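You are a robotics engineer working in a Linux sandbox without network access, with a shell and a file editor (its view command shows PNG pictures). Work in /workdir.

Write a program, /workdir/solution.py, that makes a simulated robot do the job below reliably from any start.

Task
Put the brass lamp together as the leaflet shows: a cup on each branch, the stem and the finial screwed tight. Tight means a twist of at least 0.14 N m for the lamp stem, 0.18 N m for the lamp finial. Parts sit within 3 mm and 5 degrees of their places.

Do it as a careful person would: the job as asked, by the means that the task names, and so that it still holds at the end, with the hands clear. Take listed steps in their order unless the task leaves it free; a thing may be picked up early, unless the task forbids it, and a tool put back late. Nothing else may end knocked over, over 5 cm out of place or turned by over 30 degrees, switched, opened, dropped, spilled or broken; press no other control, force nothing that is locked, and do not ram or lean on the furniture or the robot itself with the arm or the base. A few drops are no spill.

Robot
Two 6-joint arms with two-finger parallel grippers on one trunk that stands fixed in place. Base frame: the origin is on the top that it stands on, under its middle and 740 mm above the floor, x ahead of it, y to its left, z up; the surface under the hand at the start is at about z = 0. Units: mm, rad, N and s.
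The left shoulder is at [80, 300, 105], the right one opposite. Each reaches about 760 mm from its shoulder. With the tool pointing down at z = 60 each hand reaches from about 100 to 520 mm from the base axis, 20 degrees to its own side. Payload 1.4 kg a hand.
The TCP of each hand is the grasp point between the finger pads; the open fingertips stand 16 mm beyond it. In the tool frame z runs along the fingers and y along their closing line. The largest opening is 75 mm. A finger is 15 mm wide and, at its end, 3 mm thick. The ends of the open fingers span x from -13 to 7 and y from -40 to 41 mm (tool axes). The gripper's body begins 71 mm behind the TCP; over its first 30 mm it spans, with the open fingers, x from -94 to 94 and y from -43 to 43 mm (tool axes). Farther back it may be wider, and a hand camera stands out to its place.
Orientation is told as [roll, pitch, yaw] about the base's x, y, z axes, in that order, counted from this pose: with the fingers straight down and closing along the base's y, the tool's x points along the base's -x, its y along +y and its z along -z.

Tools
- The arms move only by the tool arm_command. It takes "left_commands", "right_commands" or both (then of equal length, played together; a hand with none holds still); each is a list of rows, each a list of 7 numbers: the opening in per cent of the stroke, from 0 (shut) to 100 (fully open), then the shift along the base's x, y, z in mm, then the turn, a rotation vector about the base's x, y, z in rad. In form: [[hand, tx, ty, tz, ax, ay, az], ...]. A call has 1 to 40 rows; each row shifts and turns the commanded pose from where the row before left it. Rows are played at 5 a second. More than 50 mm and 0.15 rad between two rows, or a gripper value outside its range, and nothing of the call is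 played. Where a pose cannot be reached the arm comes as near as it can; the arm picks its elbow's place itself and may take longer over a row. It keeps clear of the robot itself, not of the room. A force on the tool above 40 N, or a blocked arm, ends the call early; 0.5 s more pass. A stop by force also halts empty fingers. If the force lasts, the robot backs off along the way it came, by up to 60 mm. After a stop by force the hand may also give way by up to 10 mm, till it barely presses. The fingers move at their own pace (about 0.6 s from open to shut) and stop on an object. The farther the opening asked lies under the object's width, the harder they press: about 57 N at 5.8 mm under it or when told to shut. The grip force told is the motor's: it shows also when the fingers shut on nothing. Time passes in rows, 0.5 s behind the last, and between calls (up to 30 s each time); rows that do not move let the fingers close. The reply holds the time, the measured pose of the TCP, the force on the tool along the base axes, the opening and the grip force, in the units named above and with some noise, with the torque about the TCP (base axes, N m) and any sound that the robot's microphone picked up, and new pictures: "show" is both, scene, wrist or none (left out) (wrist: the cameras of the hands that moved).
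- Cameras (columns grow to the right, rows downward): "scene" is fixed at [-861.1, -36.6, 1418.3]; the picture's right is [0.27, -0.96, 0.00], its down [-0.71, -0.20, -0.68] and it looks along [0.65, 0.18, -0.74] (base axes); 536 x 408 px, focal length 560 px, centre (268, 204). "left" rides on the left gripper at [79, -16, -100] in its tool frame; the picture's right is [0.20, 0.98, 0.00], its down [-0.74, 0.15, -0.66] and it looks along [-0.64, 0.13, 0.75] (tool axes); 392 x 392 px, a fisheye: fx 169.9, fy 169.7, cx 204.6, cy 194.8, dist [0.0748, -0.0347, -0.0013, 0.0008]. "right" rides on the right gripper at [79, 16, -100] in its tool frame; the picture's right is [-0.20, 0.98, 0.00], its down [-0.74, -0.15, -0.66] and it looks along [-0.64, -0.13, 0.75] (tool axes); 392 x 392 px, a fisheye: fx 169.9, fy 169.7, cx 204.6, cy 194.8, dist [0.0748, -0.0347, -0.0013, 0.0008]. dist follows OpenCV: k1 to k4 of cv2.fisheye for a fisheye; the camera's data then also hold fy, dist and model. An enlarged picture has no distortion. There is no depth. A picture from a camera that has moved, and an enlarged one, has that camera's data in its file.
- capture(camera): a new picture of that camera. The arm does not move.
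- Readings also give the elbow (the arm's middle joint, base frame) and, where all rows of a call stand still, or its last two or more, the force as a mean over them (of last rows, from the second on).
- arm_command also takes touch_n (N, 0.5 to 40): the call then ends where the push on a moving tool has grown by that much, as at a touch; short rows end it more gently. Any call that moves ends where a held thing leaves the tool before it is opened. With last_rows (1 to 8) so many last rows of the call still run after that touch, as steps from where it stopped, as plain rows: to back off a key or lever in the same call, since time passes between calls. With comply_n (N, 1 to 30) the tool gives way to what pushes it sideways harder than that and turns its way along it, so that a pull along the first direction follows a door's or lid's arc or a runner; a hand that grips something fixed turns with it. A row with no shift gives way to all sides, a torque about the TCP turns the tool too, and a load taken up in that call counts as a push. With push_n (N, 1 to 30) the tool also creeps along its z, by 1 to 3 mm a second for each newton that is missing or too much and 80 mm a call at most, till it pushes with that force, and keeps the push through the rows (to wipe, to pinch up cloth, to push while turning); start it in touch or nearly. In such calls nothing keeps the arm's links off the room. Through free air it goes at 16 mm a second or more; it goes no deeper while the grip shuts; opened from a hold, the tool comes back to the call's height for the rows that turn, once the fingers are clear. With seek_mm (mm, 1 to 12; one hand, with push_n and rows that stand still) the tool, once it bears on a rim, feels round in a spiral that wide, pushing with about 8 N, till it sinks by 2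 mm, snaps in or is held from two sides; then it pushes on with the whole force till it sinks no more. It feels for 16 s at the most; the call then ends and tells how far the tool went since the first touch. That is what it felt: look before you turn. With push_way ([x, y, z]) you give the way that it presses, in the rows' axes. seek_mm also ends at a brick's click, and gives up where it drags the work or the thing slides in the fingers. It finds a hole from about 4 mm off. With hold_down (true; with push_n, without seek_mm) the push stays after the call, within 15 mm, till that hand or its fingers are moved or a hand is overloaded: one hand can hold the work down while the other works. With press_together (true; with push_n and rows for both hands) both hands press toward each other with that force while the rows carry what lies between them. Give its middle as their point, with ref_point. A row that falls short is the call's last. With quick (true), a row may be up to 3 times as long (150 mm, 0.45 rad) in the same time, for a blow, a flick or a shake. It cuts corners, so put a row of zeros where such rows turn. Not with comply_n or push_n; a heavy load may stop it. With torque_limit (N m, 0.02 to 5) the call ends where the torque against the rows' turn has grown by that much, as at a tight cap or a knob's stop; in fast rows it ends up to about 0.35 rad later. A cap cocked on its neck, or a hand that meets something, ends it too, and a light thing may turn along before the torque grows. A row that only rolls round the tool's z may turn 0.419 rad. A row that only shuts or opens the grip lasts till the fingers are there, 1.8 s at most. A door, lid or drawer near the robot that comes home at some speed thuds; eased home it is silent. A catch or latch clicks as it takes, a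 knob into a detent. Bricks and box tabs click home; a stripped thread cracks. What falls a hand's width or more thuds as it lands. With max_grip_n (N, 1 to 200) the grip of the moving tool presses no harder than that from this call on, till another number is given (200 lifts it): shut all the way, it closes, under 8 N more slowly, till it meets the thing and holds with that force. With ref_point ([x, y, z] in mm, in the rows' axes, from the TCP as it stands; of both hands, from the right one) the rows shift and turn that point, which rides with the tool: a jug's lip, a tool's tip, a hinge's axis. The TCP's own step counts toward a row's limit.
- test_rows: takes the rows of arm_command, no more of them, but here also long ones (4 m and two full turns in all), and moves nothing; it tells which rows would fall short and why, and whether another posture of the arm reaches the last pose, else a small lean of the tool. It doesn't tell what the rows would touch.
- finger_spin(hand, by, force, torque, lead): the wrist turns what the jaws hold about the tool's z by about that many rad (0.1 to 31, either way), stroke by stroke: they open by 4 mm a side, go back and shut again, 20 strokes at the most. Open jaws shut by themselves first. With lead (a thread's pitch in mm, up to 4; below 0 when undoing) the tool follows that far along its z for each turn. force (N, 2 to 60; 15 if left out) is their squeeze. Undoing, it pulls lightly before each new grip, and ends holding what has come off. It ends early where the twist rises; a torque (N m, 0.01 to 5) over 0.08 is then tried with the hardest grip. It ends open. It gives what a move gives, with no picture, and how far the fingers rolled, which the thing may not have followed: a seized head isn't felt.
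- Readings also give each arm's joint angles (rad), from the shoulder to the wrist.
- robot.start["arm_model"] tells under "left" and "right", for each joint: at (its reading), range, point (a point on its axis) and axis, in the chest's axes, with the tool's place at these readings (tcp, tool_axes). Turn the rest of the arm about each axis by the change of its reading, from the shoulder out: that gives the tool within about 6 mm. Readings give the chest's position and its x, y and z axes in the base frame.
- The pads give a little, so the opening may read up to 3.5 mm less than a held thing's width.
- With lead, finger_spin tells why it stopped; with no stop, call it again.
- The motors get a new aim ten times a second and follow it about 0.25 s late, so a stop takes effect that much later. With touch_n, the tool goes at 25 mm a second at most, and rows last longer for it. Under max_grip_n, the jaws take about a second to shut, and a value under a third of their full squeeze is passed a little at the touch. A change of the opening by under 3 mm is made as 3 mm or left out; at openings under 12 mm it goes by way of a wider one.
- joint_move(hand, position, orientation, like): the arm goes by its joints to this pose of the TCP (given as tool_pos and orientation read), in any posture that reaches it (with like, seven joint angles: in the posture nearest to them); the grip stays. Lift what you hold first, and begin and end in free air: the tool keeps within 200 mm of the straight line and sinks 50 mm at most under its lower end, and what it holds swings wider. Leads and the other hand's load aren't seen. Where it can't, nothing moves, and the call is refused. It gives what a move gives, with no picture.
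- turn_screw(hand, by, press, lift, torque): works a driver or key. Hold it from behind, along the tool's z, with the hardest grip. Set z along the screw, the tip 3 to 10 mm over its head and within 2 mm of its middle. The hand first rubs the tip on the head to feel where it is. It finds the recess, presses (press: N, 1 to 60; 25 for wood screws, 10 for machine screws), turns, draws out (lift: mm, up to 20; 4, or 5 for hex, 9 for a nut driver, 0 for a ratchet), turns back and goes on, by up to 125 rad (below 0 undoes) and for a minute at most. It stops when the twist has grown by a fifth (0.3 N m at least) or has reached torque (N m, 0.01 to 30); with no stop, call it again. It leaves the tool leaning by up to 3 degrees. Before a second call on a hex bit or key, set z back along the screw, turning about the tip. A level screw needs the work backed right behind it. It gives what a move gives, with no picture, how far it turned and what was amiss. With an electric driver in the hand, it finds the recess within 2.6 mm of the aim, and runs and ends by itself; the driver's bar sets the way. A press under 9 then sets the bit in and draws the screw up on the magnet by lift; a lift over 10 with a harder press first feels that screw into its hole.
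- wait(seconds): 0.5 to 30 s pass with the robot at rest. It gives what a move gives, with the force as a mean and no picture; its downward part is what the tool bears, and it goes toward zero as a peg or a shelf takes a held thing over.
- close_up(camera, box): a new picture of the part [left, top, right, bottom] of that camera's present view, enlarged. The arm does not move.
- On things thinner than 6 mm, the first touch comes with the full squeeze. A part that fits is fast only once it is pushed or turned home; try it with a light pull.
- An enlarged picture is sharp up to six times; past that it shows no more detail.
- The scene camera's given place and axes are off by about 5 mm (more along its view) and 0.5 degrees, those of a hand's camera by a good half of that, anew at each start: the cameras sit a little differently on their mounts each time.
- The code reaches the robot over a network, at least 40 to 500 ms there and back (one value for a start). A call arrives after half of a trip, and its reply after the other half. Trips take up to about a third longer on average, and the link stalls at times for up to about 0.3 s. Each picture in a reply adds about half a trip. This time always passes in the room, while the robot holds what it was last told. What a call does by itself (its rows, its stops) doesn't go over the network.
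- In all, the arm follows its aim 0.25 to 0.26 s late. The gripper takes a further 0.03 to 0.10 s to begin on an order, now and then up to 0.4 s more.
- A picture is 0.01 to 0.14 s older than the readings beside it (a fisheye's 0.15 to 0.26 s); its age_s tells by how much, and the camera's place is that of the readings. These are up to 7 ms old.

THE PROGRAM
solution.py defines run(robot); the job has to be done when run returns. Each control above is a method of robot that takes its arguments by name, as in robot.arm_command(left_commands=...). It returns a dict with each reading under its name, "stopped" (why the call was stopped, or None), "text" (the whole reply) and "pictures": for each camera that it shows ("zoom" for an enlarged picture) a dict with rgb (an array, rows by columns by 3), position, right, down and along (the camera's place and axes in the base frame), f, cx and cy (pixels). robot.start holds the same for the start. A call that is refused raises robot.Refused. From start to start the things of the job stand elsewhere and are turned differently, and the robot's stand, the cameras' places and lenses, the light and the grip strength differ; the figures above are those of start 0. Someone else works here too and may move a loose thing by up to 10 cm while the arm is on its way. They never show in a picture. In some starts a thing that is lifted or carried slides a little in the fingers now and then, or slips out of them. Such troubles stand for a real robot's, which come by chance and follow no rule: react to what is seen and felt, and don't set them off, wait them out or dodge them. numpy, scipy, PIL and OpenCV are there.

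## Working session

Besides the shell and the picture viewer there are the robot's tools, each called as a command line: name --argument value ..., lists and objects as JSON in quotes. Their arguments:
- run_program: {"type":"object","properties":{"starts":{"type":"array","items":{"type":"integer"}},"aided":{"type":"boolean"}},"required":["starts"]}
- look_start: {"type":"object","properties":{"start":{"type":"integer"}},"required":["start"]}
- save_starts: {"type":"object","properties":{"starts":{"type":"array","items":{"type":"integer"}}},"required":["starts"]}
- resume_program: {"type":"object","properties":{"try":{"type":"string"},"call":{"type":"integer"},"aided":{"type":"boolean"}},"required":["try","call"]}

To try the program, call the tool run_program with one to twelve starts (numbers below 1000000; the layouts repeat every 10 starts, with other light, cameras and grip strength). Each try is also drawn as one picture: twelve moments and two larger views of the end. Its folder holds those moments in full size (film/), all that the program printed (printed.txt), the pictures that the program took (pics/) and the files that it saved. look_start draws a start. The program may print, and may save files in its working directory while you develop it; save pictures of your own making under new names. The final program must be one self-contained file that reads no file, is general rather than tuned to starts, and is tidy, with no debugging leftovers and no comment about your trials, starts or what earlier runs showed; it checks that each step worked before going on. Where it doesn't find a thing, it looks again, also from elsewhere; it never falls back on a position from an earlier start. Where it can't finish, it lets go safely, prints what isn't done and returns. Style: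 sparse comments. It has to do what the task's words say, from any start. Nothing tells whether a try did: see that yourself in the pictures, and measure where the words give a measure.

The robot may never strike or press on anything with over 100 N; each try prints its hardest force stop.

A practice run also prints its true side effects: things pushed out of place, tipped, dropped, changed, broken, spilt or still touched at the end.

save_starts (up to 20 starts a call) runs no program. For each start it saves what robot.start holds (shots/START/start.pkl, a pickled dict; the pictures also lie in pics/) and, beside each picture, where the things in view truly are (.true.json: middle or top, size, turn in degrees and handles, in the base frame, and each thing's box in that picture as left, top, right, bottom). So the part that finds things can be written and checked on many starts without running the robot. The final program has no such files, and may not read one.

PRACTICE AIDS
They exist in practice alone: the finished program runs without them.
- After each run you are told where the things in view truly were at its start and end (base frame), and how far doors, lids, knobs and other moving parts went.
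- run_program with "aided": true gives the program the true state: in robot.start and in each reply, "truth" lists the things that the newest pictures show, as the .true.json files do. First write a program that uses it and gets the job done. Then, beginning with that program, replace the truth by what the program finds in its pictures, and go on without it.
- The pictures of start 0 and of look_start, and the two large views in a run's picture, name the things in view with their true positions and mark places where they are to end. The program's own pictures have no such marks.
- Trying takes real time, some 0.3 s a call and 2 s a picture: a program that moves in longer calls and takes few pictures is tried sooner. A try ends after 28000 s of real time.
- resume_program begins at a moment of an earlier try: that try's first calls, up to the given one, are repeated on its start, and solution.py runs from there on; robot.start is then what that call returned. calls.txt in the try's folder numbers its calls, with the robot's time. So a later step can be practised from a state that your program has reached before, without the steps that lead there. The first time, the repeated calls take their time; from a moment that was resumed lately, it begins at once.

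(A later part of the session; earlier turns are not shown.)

View /workdir/view/a.png

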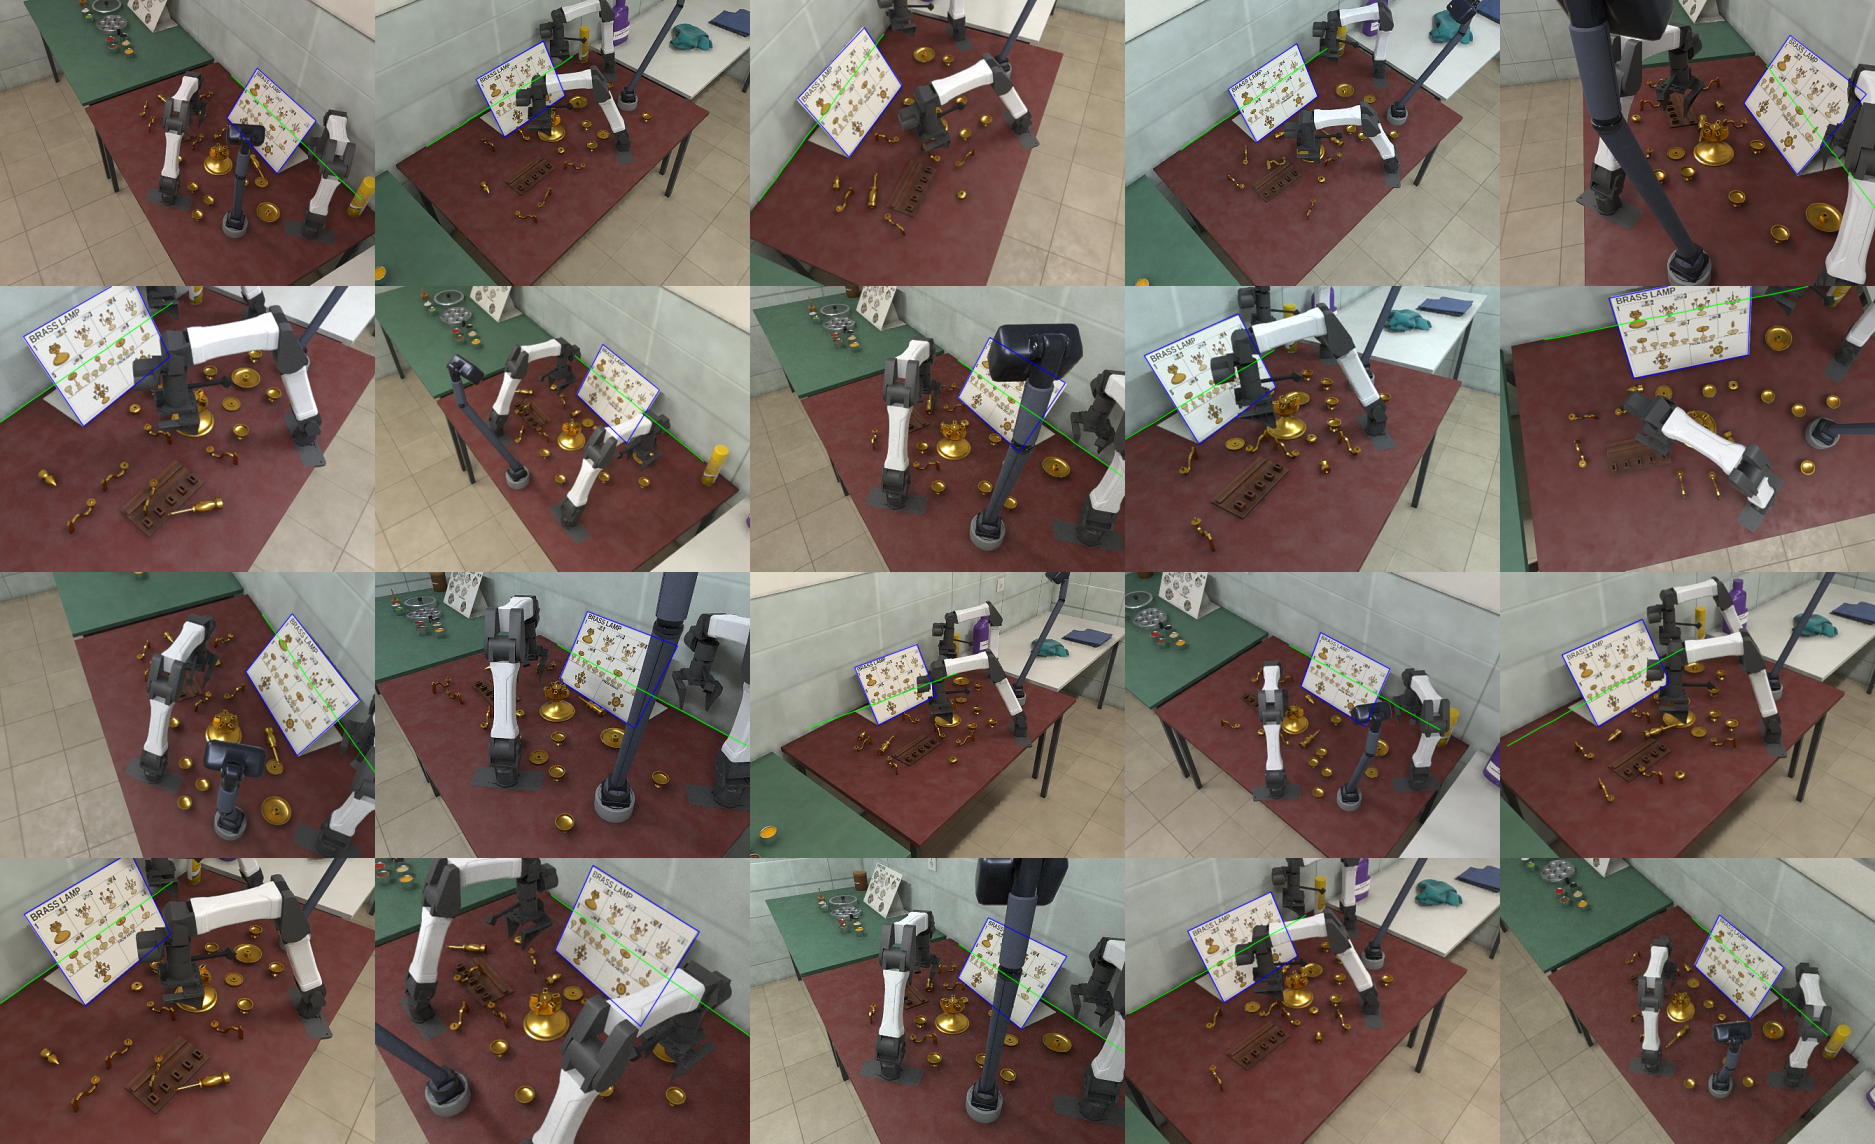

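```bash
cd /workdir; wc -l src/*.py dev/*.py
```

```text
   255 src/a_geom.py
    76 src/b_parts.py
   190 src/c_vision.py
   102 src/d_body.py
    80 src/e_belief.py
   153 src/f_arm.py
   220 src/g_world.py
    89 src/h_moves.py
   161 src/i_grasps.py
   244 src/j_handle.py
   138 src/k_plan.py
   252 src/l_find.py
   147 src/m_main.py
    21 dev/cal0.py
    19 dev/cal1.py
    40 dev/cal2.py
    24 dev/cal3.py
    14 dev/data.py
    23 dev/dry.py
    37 dev/ex.py
    75 dev/exp.py
    18 dev/geo0.py
    79 dev/geo1.py
    18 dev/grect.py
    39 dev/kin.py
    20 dev/kin0.py
    72 dev/lib.py
    20 dev/mont.py
    21 dev/mos.py
    17 dev/ortho.py
    27 dev/plot.py
    18 dev/reach.py
    34 dev/rect.py
    17 dev/show.py
    29 dev/sim.py
    13 dev/sl.py
     9 dev/t.py
  2811 total
```

```bash
cd /workdir; cat src/a_geom.py src/b_parts.py
```

```text
"""Assembles the brass lamp: branches, cups, stem, drip dish, spacer, bowl, finial."""
import cv2
import numpy as np
from scipy.optimize import least_squares, linear_sum_assignment
from scipy.spatial import ConvexHull, cKDTree
from scipy.spatial.distance import cdist
from scipy.spatial.transform import Rotation

DEG = np.pi / 180
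EX, EY, EZ = np.eye(3)


# ---------------------------------------------------------------- poses

def rot(vector):
    return cv2.Rodrigues(np.asarray(vector, float))[0]


def rotvec(matrix):
    return Rotation.from_matrix(matrix[:3, :3]).as_rotvec()


def rx(a):
    c, s = np.cos(a), np.sin(a)
    return np.array([[1, 0, 0], [0, c, -s], [0, s, c]])


def ry(a):
    c, s = np.cos(a), np.sin(a)
    return np.array([[c, 0, s], [0, 1, 0], [-s, 0, c]])


def rz(a):
    c, s = np.cos(a), np.sin(a)
    return np.array([[c, -s, 0], [s, c, 0], [0, 0, 1]])


def pose(R=None, p=(0, 0, 0)):
    T = np.eye(4)
    if R is not None:
        T[:3, :3] = R
    T[:3, 3] = p
    return T


def shift(x=0., y=0., z=0.):
    return pose(None, (x, y, z))


def inv(T):
    return pose(T[:3, :3].T, -T[:3, :3].T @ T[:3, 3])


def apply(T, points):
    return np.asarray(points, float) @ T[:3, :3].T + T[:3, 3]


def twist(d):
    return pose(rot(d[3:]), d[:3])


def untwist(T):
    return np.r_[T[:3, 3], rotvec(T)]


def skew(v):
    return np.array([[0, -v[2], v[1]], [v[2], 0, -v[0]], [-v[1], v[0], 0]])


def adjoint(T):
    R = T[:3, :3]
    return np.block([[R, skew(T[:3, 3]) @ R], [np.zeros((3, 3)), R]])


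def spread(mm, degrees):
    """Covariance of a twist."""
    return np.diag(np.r_[np.broadcast_to(mm, 3), np.broadcast_to(degrees, 3) * DEG] ** 2)


def norm(v):
    return np.linalg.norm(v, axis=-1)


def unit(v):
    v = np.asarray(v, float)
    return v / np.maximum(norm(v), 1e-9)[..., None]


def wrap(a):
    return (a + np.pi) % (2 * np.pi) - np.pi


def angle(a, b):
    return np.arctan2(norm(np.cross(a, b)), np.dot(a, b))


def swing(a, b):
    """The least rotation that takes direction a to b."""
    return rot(unit(np.cross(a, b)) * angle(a, b))


def heading(v):
    return np.arctan2(v[1], v[0])


# ---------------------------------------------------------------- shapes

SHARP = np.cos(32 * DEG)


class Lathe:
    """A turned solid; the profile (r, z) runs up its outside."""

    def __init__(self, profile, at=(0, 0, 0), step=2.):
        self.profile, self.at = np.array(profile, float), np.array(at, float)
        a, b = self.profile[:-1], self.profile[1:]
        self.normals = unit((b - a)[:, ::-1] * [1, -1])
        edges, flanks = [], []
        closed = np.allclose(a[0], b[-1])
        for k in range(0 if closed else 1, len(a)):
            r, z = a[k]
            if r > .5:
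                t = np.linspace(0, 2 * np.pi, max(16, int(step ** -1 * 2 * np.pi * np.ceil(r - .3))), endpoint=False)
                out = np.c_[np.cos(t), np.sin(t), 0 * t]
                faces = [out * n[0] + EZ * n[1] for n in (self.normals[k - 1], self.normals[k])]
                edges.append(np.stack([out * r + EZ * z + self.at, np.cross(EZ, out), *faces], 1))
        for k in np.flatnonzero(np.abs(self.normals[:, 0]) > .05):
            n = max(1, int(round(norm(b[k] - a[k]) / step)))
            flanks += [np.r_[a[k] + (b[k] - a[k]) * (i + .5) / n, self.normals[k]] for i in range(n)]
        self.edges, self.flanks = np.concatenate(edges), np.array(flanks)

    def outline(self, eye):
        """Points and normals where the line of sight grazes the flanks."""
        e = eye - self.at
        r, z, nr, nz = np.tile(self.flanks, (2, 1)).T
        c = (r - nz * (e[2] - z) / nr) / max(np.hypot(e[0], e[1]), 1e-6)
        t = heading(e) + np.arccos(np.clip(c, -1, 1)) * np.repeat([1, -1], len(self.flanks))
        points = np.c_[r * np.cos(t), r * np.sin(t), z] + self.at
        return points, np.c_[nr * np.cos(t), nr * np.sin(t), nz], np.abs(c) < 1

    def hides(self, eye, points):
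        e, d = eye - self.at, points - eye
        (r0, z0), (r1, z1) = self.profile[:-1].T, self.profile[1:].T
        flat = np.abs(z1 - z0) < 1e-3
        dz = np.where(np.abs(d[:, 2:]) < 1e-9, 1e-9, d[:, 2:])
        A, B, C = (d[:, :2] ** 2).sum(1)[:, None], (d[:, :2] @ e[:2])[:, None], e[:2] @ e[:2]
        t = (z0[flat] - e[2]) / dz
        rr = A * t * t + 2 * B * t + C
        hit = ((t > 0) & (t < 1) & ((rr - r0[flat] ** 2) * (rr - r1[flat] ** 2) < 0)).any(1)
        r0, z0, r1, z1 = r0[~flat], z0[~flat], r1[~flat], z1[~flat]
        k = (r1 - r0) / (z1 - z0)
        u, v = r0 + k * (e[2] - z0), k * dz
        a, b, c = A - v * v + 1e-12, B - u * v, C - u * u
        disc = b * b - a * c
        root = np.sqrt(np.maximum(disc, 0))
        for t in ((-b - root) / a, (-b + root) / a):
            z = e[2] + t * dz
            hit |= ((disc > 0) & (t > 0) & (t < 1) & ((z - z0) * (z - z1) < 0)).any(1)
        return hit

    def triangles(self):
        t = np.linspace(0, 2 * np.pi, 21)
        r, z = self.profile.T[:, :, None]
        grid = np.stack([r * np.cos(t), r * np.sin(t), z + 0 * t], -1) + self.at
        a, b, c, d = grid[:-1, :-1], grid[:-1, 1:], grid[1:, 1:], grid[1:, :-1]
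        return np.concatenate([np.stack(f, -2).reshape(-1, 3, 3) for f in ((a, b, c), (a, c, d))])


class Block:
    """A solid with flat faces, given as convex pieces; loops are the outlines of its side faces."""

    def __init__(self, pieces, loops=(), width=0., T=np.eye(4), step=2.):
        faces, edges = [], []
        for piece in pieces:
            piece = np.array(piece, float)
            if piece.shape[1] == 2:
                piece = np.array([(x, y, z) for x, z in piece for y in (-width / 2, width / 2)])
            hull = ConvexHull(piece := apply(T, piece))
            for corners, plane in zip(piece[hull.simplices], hull.equations):
                turn = np.cross(corners[1] - corners[0], corners[2] - corners[0]) @ plane[:3]
                faces.append(corners if turn > 0 else corners[::-1])
        for loop, w in loops:
            a = np.array([(x, 0, z) for x, z in loop], float)
            along = np.roll(a, -1, 0) - a
            normals = np.cross(EY, unit(along))
            for k in range(len(a)):
                lines = [(a[k] + side * w / 2 * EY, along[k], normals[k], side * EY) for side in (-1, 1)]
                lines.append((a[k] - w / 2 * EY, w * EY, normals[k - 1], normals[k]))
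                for start, run, n1, n2 in lines:
                    n = max(1, int(round(norm(run) / step)))
                    edges += [(start + run * (i + .5) / n, unit(run), n1, n2) for i in range(n)]
        self.faces = np.array(faces)
        self.edges = np.array(edges).reshape(-1, 4, 3) @ T[:3, :3].T
        self.edges[:, 0] += T[:3, 3]

    def hides(self, eye, points):
        f = self.faces - eye
        n = np.cross(f[:, 1] - f[:, 0], f[:, 2] - f[:, 0])
        offset = (n * f[:, 0]).sum(1)
        f, n, offset = f[offset < 0], n[offset < 0], offset[offset < 0]
        d = points - eye
        hit = d @ n.T < offset
        for k in range(3):
            hit &= d @ np.cross(f[:, k], f[:, k - 2]).T <= 0
        return hit.any(1)

    def triangles(self):
        return self.faces


class Shape:
    def __init__(self, *solids):
        self.solids = solids
        self.edges = np.concatenate([s.edges for s in solids])
        self.faces = np.concatenate([s.triangles() for s in solids])
        corners = self.faces.reshape(-1, 3)
        self.hull = corners[ConvexHull(corners).vertices]
        self.middle = (corners.min(0) + corners.max(0)) / 2
        self.radius = norm(corners - self.middle).max()

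    def surface(self, gap):
        """Points on the surface, about gap apart."""
        a, b, c = self.faces.transpose(1, 0, 2)
        counts = np.ceil(np.max([norm(b - a), norm(c - b), norm(a - c)], 0) / gap * 1.5 + 1e-6).astype(int)
        points = []
        for n in np.unique(counts):
            weights = np.array([(i, j, n - i - j) for i in range(n + 1) for j in range(n + 1 - i)]) / n
            points.append((weights @ self.faces[counts == n]).reshape(-1, 3))
        points = np.vstack(points)
        points = points[np.argsort(-norm(points - self.middle))]
        return points[np.unique(np.round(points / gap), axis=0, return_index=True)[1]]

    def hides(self, eye, points):
        hit = np.zeros(len(points), bool)
        d = unit(points - eye)
        near = np.flatnonzero(norm(np.cross(d, self.middle - eye)) < self.radius)
        for solid in self.solids:
            near = near[~hit[near]]
            hit[near] = solid.hides(eye, points[near])
        return hit

    def candidates(self, eye):
        """Edge points, the normals of their sight planes, outward directions, use and contour flags."""
        p, t, n1, n2 = self.edges.transpose(1, 0, 2)
        v = eye - p
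        front1, front2 = (n1 * v).sum(1) > 0, (n2 * v).sum(1) > 0
        m, out = unit(np.cross(v, t)), unit(n1 + n2)
        m *= np.where((m * out).sum(1) < 0, -1, 1)[:, None]
        contour = front1 != front2
        rows = [(p, m, out, contour | (front1 & front2 & ((n1 * n2).sum(1) < SHARP)), contour)]
        for solid in self.solids:
            if isinstance(solid, Lathe):
                p, n, ok = solid.outline(eye)
                rows.append((p, n, n, ok, ok))
        return [np.concatenate(column) for column in zip(*rows)]
# ---------------------------------------------------------------- the parts (mm; z up as assembled)

def box(x0, x1, z0, z1):
    return [(x0, z0), (x1, z0), (x1, z1), (x0, z1)]


DIM = dict(
    foot=[(0, 0), (66, 0), (66, 4.9), (60, 4.9), (60.5, 9), (56.8, 14.5), (39, 24.2), (25, 33), (15.1, 45), (11.5, 54.5),
          (18.9, 58.8), (18.9, 62.8), (12.1, 67), (12.1, 83), (44, 83), (44, 87), (16, 87), (16, 109), (3.55, 109),
          (3.55, 117.9), (2.8, 119), (0, 119)],
    socket=[30, 9.82, 6, 7.25, 3.3, 87, 106.55],
    tab=[(-4.9, 0), (4.9, 0), (6.85, 3.3), (6.85, 41.9), (0, 51.9), (-6.85, 41.9), (-6.85, 3.3)],
    lower=[(6.85, 31.7), (17.3, 35.1), (21.2, 35.6), (25.5, 34.4), (28.2, 32), (40.2, 14.1), (44.3, 10.6), (50.9, 8.2),
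           (68.3, 8.2), (73.8, 10.6), (77.8, 14.7), (80, 19.8), (80, 35)],
    upper=[(6.85, 39.4), (15.8, 42.5), (21.6, 43.1), (28.9, 41.2), (34.1, 36.6), (46, 19), (48.3, 17.1), (52, 15.5),
           (66.8, 15.5), (70.3, 17.2), (71.8, 19), (72.6, 21), (72.6, 35)],
    thick=[5.6],
    peg=[(0, 35), (11, 35), (11, 37.1), (3.55, 37.1), (3.55, 46), (2, 49.2), (0, 49.2)],
    pegx=[76.3],
    cup=[(0, 14), (4, 14), (4, 0), (11.9, 0), (11.9, 2.9), (7.9, 7), (7.8, 10.1), (18.4, 17.6), (21.6, 22.5), (22.75, 28),
         (22.75, 31.9), (20.15, 31.9), (20.15, 23.9), (13, 20), (0, 18)],
    dish=[(4.5, 0), (22, 0), (29.5, 1.9), (29.5, 10), (26.9, 10), (26.9, 5.6), (11.1, 5.6), (11.1, 10), (4.5, 10), (4.5, 0)],
    spacer=[(4.45, 0), (9, 0), (13.5, 2), (16.5, 5.5), (17.8, 11), (16.5, 16.5), (13.5, 20), (9, 22), (4.45, 22), (4.45, 0)],
    bowl=[(4.45, 0), (20, 0), (39, 5), (47.9, 13.2), (47.9, 16.1), (45.35, 16.1), (41, 10.5), (33, 7), (11, 4), (11, 22.1),
          (4.45, 22.1), (4.45, 0)],
    stem=[(0, 14), (4, 14), (4, 1.5), (5.5, 0), (16, 0), (16, 12.1), (9, 19.1), (14.5, 34.2), (14.5, 52.4), (7.8, 66.6),
          (13.9, 72.6), (13.9, 75.7), (3.5, 75.7), (3.5, 137.5), (2.7, 138.8), (0, 138.8)],
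    can=[(0, 0), (28.5, 0), (28.5, 212), (25, 216), (0, 216)],
    finial=[(0, 12), (4, 12), (4, 1.5), (5.5, 0), (13, 0), (13, 14), (8.1, 17.7), (6.9, 22), (12.2, 30), (10.6, 38), (.5, 58), (0, 58)],
)


def build(name, D=DIM):
    if name == 'foot':
        x, a, b, c, d, z0, z1 = D['socket']
        solids = [Lathe(D['foot'], step=3.)]
        for k in range(5):
            T = pose(rz(k * 72 * DEG)) @ pose(rx(90 * DEG), (x, 0, (z0 + z1) / 2))
            walls = [box(-a, -c, -b, b), box(c, a, -b, b), box(-c, c, -b, -d), box(-c, c, d, b)]
            solids.append(Block(walls, [(box(-a, a, -b, b), z1 - z0), (box(-c, c, -d, d)[::-1], z1 - z0)], z1 - z0, T))
        return Shape(*solids)
    if name == 'branch':
        tab, lower, upper, w = [list(map(tuple, D[k])) for k in ('tab', 'lower', 'upper')] + [D['thick'][0]]
        bar = [[lower[k], lower[k + 1], upper[k + 1], upper[k]] for k in range(len(lower) - 1)]
        loop = tab[:3] + lower + upper[::-1] + tab[3:]
        return Shape(Block([tab] + bar, [(loop, w)], w), Lathe(D['peg'], (D['pegx'][0], 0, 0), 1.5))
    if name == 'rack':
        bars = [(box(-105, 105, 0, 6), 110, 0), (box(-100, 100, 6, 14), 16, 31)]
        bars += [(box(x - 9, x + 9, 6, 26), 24, -32) for x in range(-84, 85, 42)]
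        return Shape(*[Block([side], [(side, w)], w, shift(y=y), 4.) for side, w, y in bars])
    return Shape(Lathe(D[name]))


SHAPES = {name: build(name) for name in ('foot', 'branch', 'cup', 'dish', 'spacer', 'bowl', 'stem', 'finial', 'rack', 'can')}


def resting(kind, down, weight):
    """The pose of a part on the table, on the face of its hull that lies this way from its centre of weight."""
    hull = SHAPES[kind].hull
    faces = ConvexHull(hull).equations
    normal = faces[np.argmax(faces[:, :3] @ down / -(faces[:, :3] @ weight + faces[:, 3])), :3]
    if kind != 'branch':
        normal = np.array([np.hypot(*normal[:2]), 0, normal[2]])
    R = swing(normal, -EZ) if normal[2] < .99 else rx(np.pi)
    return pose(R, np.r_[-(R @ SHAPES[kind].middle)[:2], -(hull @ R[2]).min()])


# how each part may lie about; the first way is upright
RESTS = {kind: [resting(kind, down, np.array(weight)) for down in downs] for kind, weight, downs in (
    ('foot', (0, 0, 30), [-EZ]), ('branch', (36, 0, 25), [-EZ, EY, -EY]), ('cup', (0, 0, 17), [-EZ, EZ, EX]),
    ('dish', (0, 0, 4), [-EZ, EZ]), ('spacer', (0, 0, 11), [-EZ, EX]), ('bowl', (0, 0, 8), [-EZ, EZ]),
    ('stem', (0, 0, 40), [-EZ, EX]), ('finial', (0, 0, 20), [-EZ, EX]),
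    ('rack', (0, 0, 4), [-EZ]), ('can', (0, 0, 99), [-EZ]))}
MASS = dict(branch=.05, cup=.12, dish=.12, spacer=.12, bowl=.28, stem=.37, finial=.13)
LEAN = np.array([150., 0, 266])
LEAFLET = Shape(Block([[(0, 0), (150, 266), (170, 0)]], width=420))
```

```bash
cd /workdir; cat src/c_vision.py
```

```text
# ---------------------------------------------------------------- pictures

class View:
    """A picture with its camera; T is the camera's pose as told."""

    def __init__(self, picture):
        self.rgb = np.ascontiguousarray(picture['rgb'])
        self.h, self.w = self.rgb.shape[:2]
        self.f, self.centre = picture['f'], np.array([picture['cx'], picture['cy']])
        self.dist = picture.get('dist') if picture.get('model') == 'fisheye' else None
        u, _, v = np.linalg.svd(np.array([picture[k] for k in ('right', 'down', 'along')]).T)
        self.T = pose(u @ v, picture['position'])
        self._tensor, self._maps = None, {}

    def bend(self, t):
        return t * np.polyval([*self.dist[::-1], 1], t * t)

    def project(self, P):
        """Pixel indices of points given in the camera's frame."""
        if self.dist is None:
            xy = P[..., :2] / np.maximum(P[..., 2:], 1.)
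        else:
            xy = unit(P[..., :2]) * self.bend(np.arctan2(norm(P[..., :2]), P[..., 2]))[..., None]
        return self.f * xy + self.centre - .5

    def rays(self, pixels):
        xy = (np.asarray(pixels, float) + .5 - self.centre) / self.f
        if self.dist is None:
            return unit(np.concatenate([xy, np.ones_like(xy[..., :1])], -1))
        grid = np.linspace(0, 1.4, 141)
        t = np.interp(norm(xy), self.bend(grid), grid)[..., None]
        return np.concatenate([unit(xy) * np.sin(t), np.cos(t)], -1)

    def inside(self, u, border=3):
        return (u > border).all(-1) & (u < [self.w - 1 - border, self.h - 1 - border]).all(-1)

    def box_for(self, P, border):
        """The box whose enlargement shows the points P (camera frame)."""
        size = np.array([self.w, self.h])
        if self.dist is None:
            u = np.clip(self.project(P) + .5, 0, size)
            half = np.clip((np.ptp(u, axis=0) / size).max() * (.5 + border), 1 / 14, .5) * size
            middle = np.clip((u.min(0) + u.max(0)) / 2, half, size - half)
            return np.r_[middle - half, middle + half]
        xy = np.clip(P[:, :2] / np.maximum(P[:, 2:], 1.), -1.5, 1.5)
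        middle = (xy.min(0) + xy.max(0)) / 2
        wanted = np.r_[middle, max(np.ptp(xy, axis=0).max() * (.5 + border), .17)]
        shape = np.array([(-1, -.3), (1, -.3), (-1, .3), (1, .3)])

        def miss(box):
            rays = self.rays(box[:2] + box[2] * shape - .5)
            corners = rays[:, :2] / rays[:, 2:]
            return np.r_[(corners.min(0) + corners.max(0)) / 2, np.ptp(corners, axis=0).max() / 2] - wanted

        box = least_squares(miss, np.r_[self.project(np.r_[middle, 1.]), 20.], bounds=([0, 0, 10], [*size, 190])).x
        return np.clip(box[:2] + box[2] * shape[[0, 3]], 0, size).ravel()

    def tensor(self):
        """Colour gradient tensor, relative to the local brightness."""
        if self._tensor is None:
            image = cv2.GaussianBlur(self.rgb.astype(np.float32), (0, 0), .8)
            level = cv2.GaussianBlur(image.mean(2), (0, 0), 8) + 40
            gx, gy = (cv2.Scharr(image, -1, *d) / (32 * level[..., None]) for d in ((1, 0), (0, 1)))
            self._tensor = np.dstack([(gx * gx).sum(2), (gx * gy).sum(2), (gy * gy).sum(2)])
        return self._tensor

    def edge_maps(self, scale):
        """Edge strength in eight directions, on a grid coarser by scale."""
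        if scale not in self._maps:
            xx, xy, yy = self.tensor().transpose(2, 0, 1)
            size = np.sqrt(xx + yy)
            sharp = np.maximum(size - .7 * cv2.GaussianBlur(size, (0, 0), 2.5) - .01, 0)
            strength, direction = sharp / (sharp + .03), np.arctan2(2 * xy, xx - yy)
            maps = []
            for k in range(8):
                m = strength * np.maximum(np.cos(direction - k * np.pi / 4), 0) ** 2
                m = cv2.dilate(m.astype(np.float32), np.ones((scale | 1, scale | 1), np.uint8))
                m = cv2.GaussianBlur(m, (0, 0), .6 * scale)[::scale, ::scale]
                maps.append(m - .5 * cv2.blur(m, (9, 9)))
            self._maps[scale] = np.array(maps)
        return self._maps[scale]

    def peaks(self, u, n, reach):
        """Offsets and strengths of the edges met along the normals n from the pixels u."""
        steps = np.arange(-reach - 1, reach + 2, dtype=np.float32)
        t = n[:, ::-1] * [-1, 1]
        tensor = 0
        for side in (-1.5, 0, 1.5):
            at = ((u + side * t)[:, None] + steps[:, None] * n[:, None]).astype(np.float32)
            tensor = tensor + cv2.remap(self.tensor(), at, None, cv2.INTER_LINEAR) / 3
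        c2, s2 = (n[:, :1] ** 2 - n[:, 1:] ** 2), 2 * n[:, :1] * n[:, 1:]
        g = np.sqrt(np.maximum((tensor[..., 0] - tensor[..., 2]) * c2 + 2 * tensor[..., 1] * s2, 0))
        a, b, c = g[:, :-2], g[:, 1:-1], g[:, 2:]
        curve = np.maximum(2 * b - a - c, 1e-9)
        offsets = steps[1:-1] + np.clip((c - a) / (2 * curve), -.5, .5)
        size = np.maximum(np.minimum(b, 5 * curve) - .015, 0)
        strength = np.where((b >= a) & (b > c), size / (size + .05), 0)
        best = np.argsort(-strength, 1)[:, :5]
        return np.take_along_axis(offsets, best, 1), np.take_along_axis(strength, best, 1)


def visible_edges(view, shape, T, others=()):
    """The edges of a shape at pose T (camera frame) that neither it nor the others hide."""
    eye = inv(T)[:3, 3]
    p, m, out, use, contour = shape.candidates(eye)
    P = apply(T, p)
    index = np.flatnonzero(use & (P[:, 2] > 15) & view.inside(view.project(P)))
    probe = p[index] + .25 * out[index] + .4 * unit(eye - p[index])
    seen = ~shape.hides(eye, probe)
    for other, S in others:
        back = inv(S)
        seen[seen] = ~other.hides(back[:3, 3], apply(back @ T, probe[seen]))
    index = index[seen]
    return p[index], m[index], contour[index], index


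def linearise(view, T, p, m):
    """Pixels, image normals and the pixel shift along them for a twist of the shape."""
    P, M = apply(T, p), m @ T[:3, :3].T
    gain = view.f / (P[:, 2] * norm(M[:, :2]))
    return view.project(P), unit(M[:, :2]), np.c_[m, np.cross(p, m)] * gain[:, None]


def slide(view, u, n, reach, scale):
    """Edge score for each shift of the pixels u within reach, and the grid's half width."""
    maps = view.edge_maps(scale)
    r = int(np.ceil(reach / scale))
    padded = np.pad(maps, ((0, 0), (r, r + 1), (r, r + 1)))
    channel = np.round(np.arctan2(n[:, 1], n[:, 0]) / (np.pi / 8)).astype(int) % 8
    score = np.zeros((2 * r + 1, 2 * r + 1), np.float32)
    for k, (x, y) in zip(channel, np.round(u / scale).astype(int)):
        score += padded[k, y:y + 2 * r + 1, x:x + 2 * r + 1]
    return score / max(len(u), 1), r


class Fit:
    """A shape's pose in the camera's frame, the information on its twist, and the share of edges found."""

    def __init__(self, T, info=np.zeros((6, 6)), quality=0., count=0):
        self.T, self.info, self.quality, self.count = T, info, quality, count


def refine(view, shape, T, prior, cov, others=(), widths=(3., 2., 1.3, .9, .7)):
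    stiffness = np.linalg.inv(cov)
    for width in widths:
        p, m, contour, _ = visible_edges(view, shape, T, others)
        if len(p) < 12:
            return Fit(T)
        u, n, J = linearise(view, T, p, m)
        offsets, strength = view.peaks(u, n, int(3 * width + 2))
        share = np.where(contour, 1., .6)
        away, d = untwist(inv(prior) @ T), np.zeros(6)
        for _ in range(6):
            w = strength * np.exp(-.5 * ((offsets - (J @ d)[:, None]) / width) ** 2)
            total = w.sum(1)
            weight = share * total / (total + .25) / (3 * width ** 2)
            info = J.T @ (J * weight[:, None])
            pull = J.T @ (weight * (w * offsets).sum(1) / (total + 1e-9))
            d = np.linalg.solve(info + stiffness, pull - stiffness @ away)
        T = T @ twist(d)
    found = w.max(1) / (w.max(1) + .15)
    return Fit(T, info, (share * found).sum() / share.sum(), len(p))


def fit(view, shape, prior, cov, others=(), tries=3):
    """Fits a shape near its prior pose (camera frame): a search over shifts, then all six freedoms."""
    p, m, _, _ = visible_edges(view, shape, prior, others)
    if len(p) < 12:
        return Fit(prior)
    u, n, J = linearise(view, prior, p, m)
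    centre = p.mean(0)
    P = apply(prior, centre)
    lever = prior[:3, :3] @ np.c_[np.eye(3), -skew(centre)]
    G = view.f / P[2] * np.c_[np.eye(2), -P[:2] / P[2]] @ lever
    S = G @ cov @ G.T
    gain = cov @ G.T @ np.linalg.inv(S)
    rest = cov - gain @ G @ cov
    blur = np.sqrt(((J @ rest) * J).sum(1).mean())
    reach = min(3 * np.sqrt(np.linalg.eigvalsh(S).max()), 150) + 2
    scale = int(np.clip(max(blur, reach / 30), 1, 4))
    pick = slice(None, None, 1 + len(u) // 500)
    score, r = slide(view, u[pick], n[pick], reach, scale)
    grid = np.dstack(np.meshgrid(*[np.arange(-r, r + 1) * scale] * 2))
    score = score * np.exp(-.02 * ((grid @ np.linalg.inv(S + 4 * np.eye(2))) * grid).sum(2))
    tops = (score >= cv2.dilate(score, np.ones((5, 5), np.uint8))) & (score >= .7 * score.max())
    starts = grid[tops][np.argsort(-score[tops])[:tries]]
    first = float(np.clip(blur, 1.5, 6))
    widths = [w for w in (6., 4., 2.8, 2.) if w < first * 1.3] + [1.4, 1., .7]
    fits = [refine(view, shape, prior @ twist(gain @ s), prior, cov, others, widths) for s in starts]
    return max(fits, key=lambda f: f.quality, default=Fit(prior))
```

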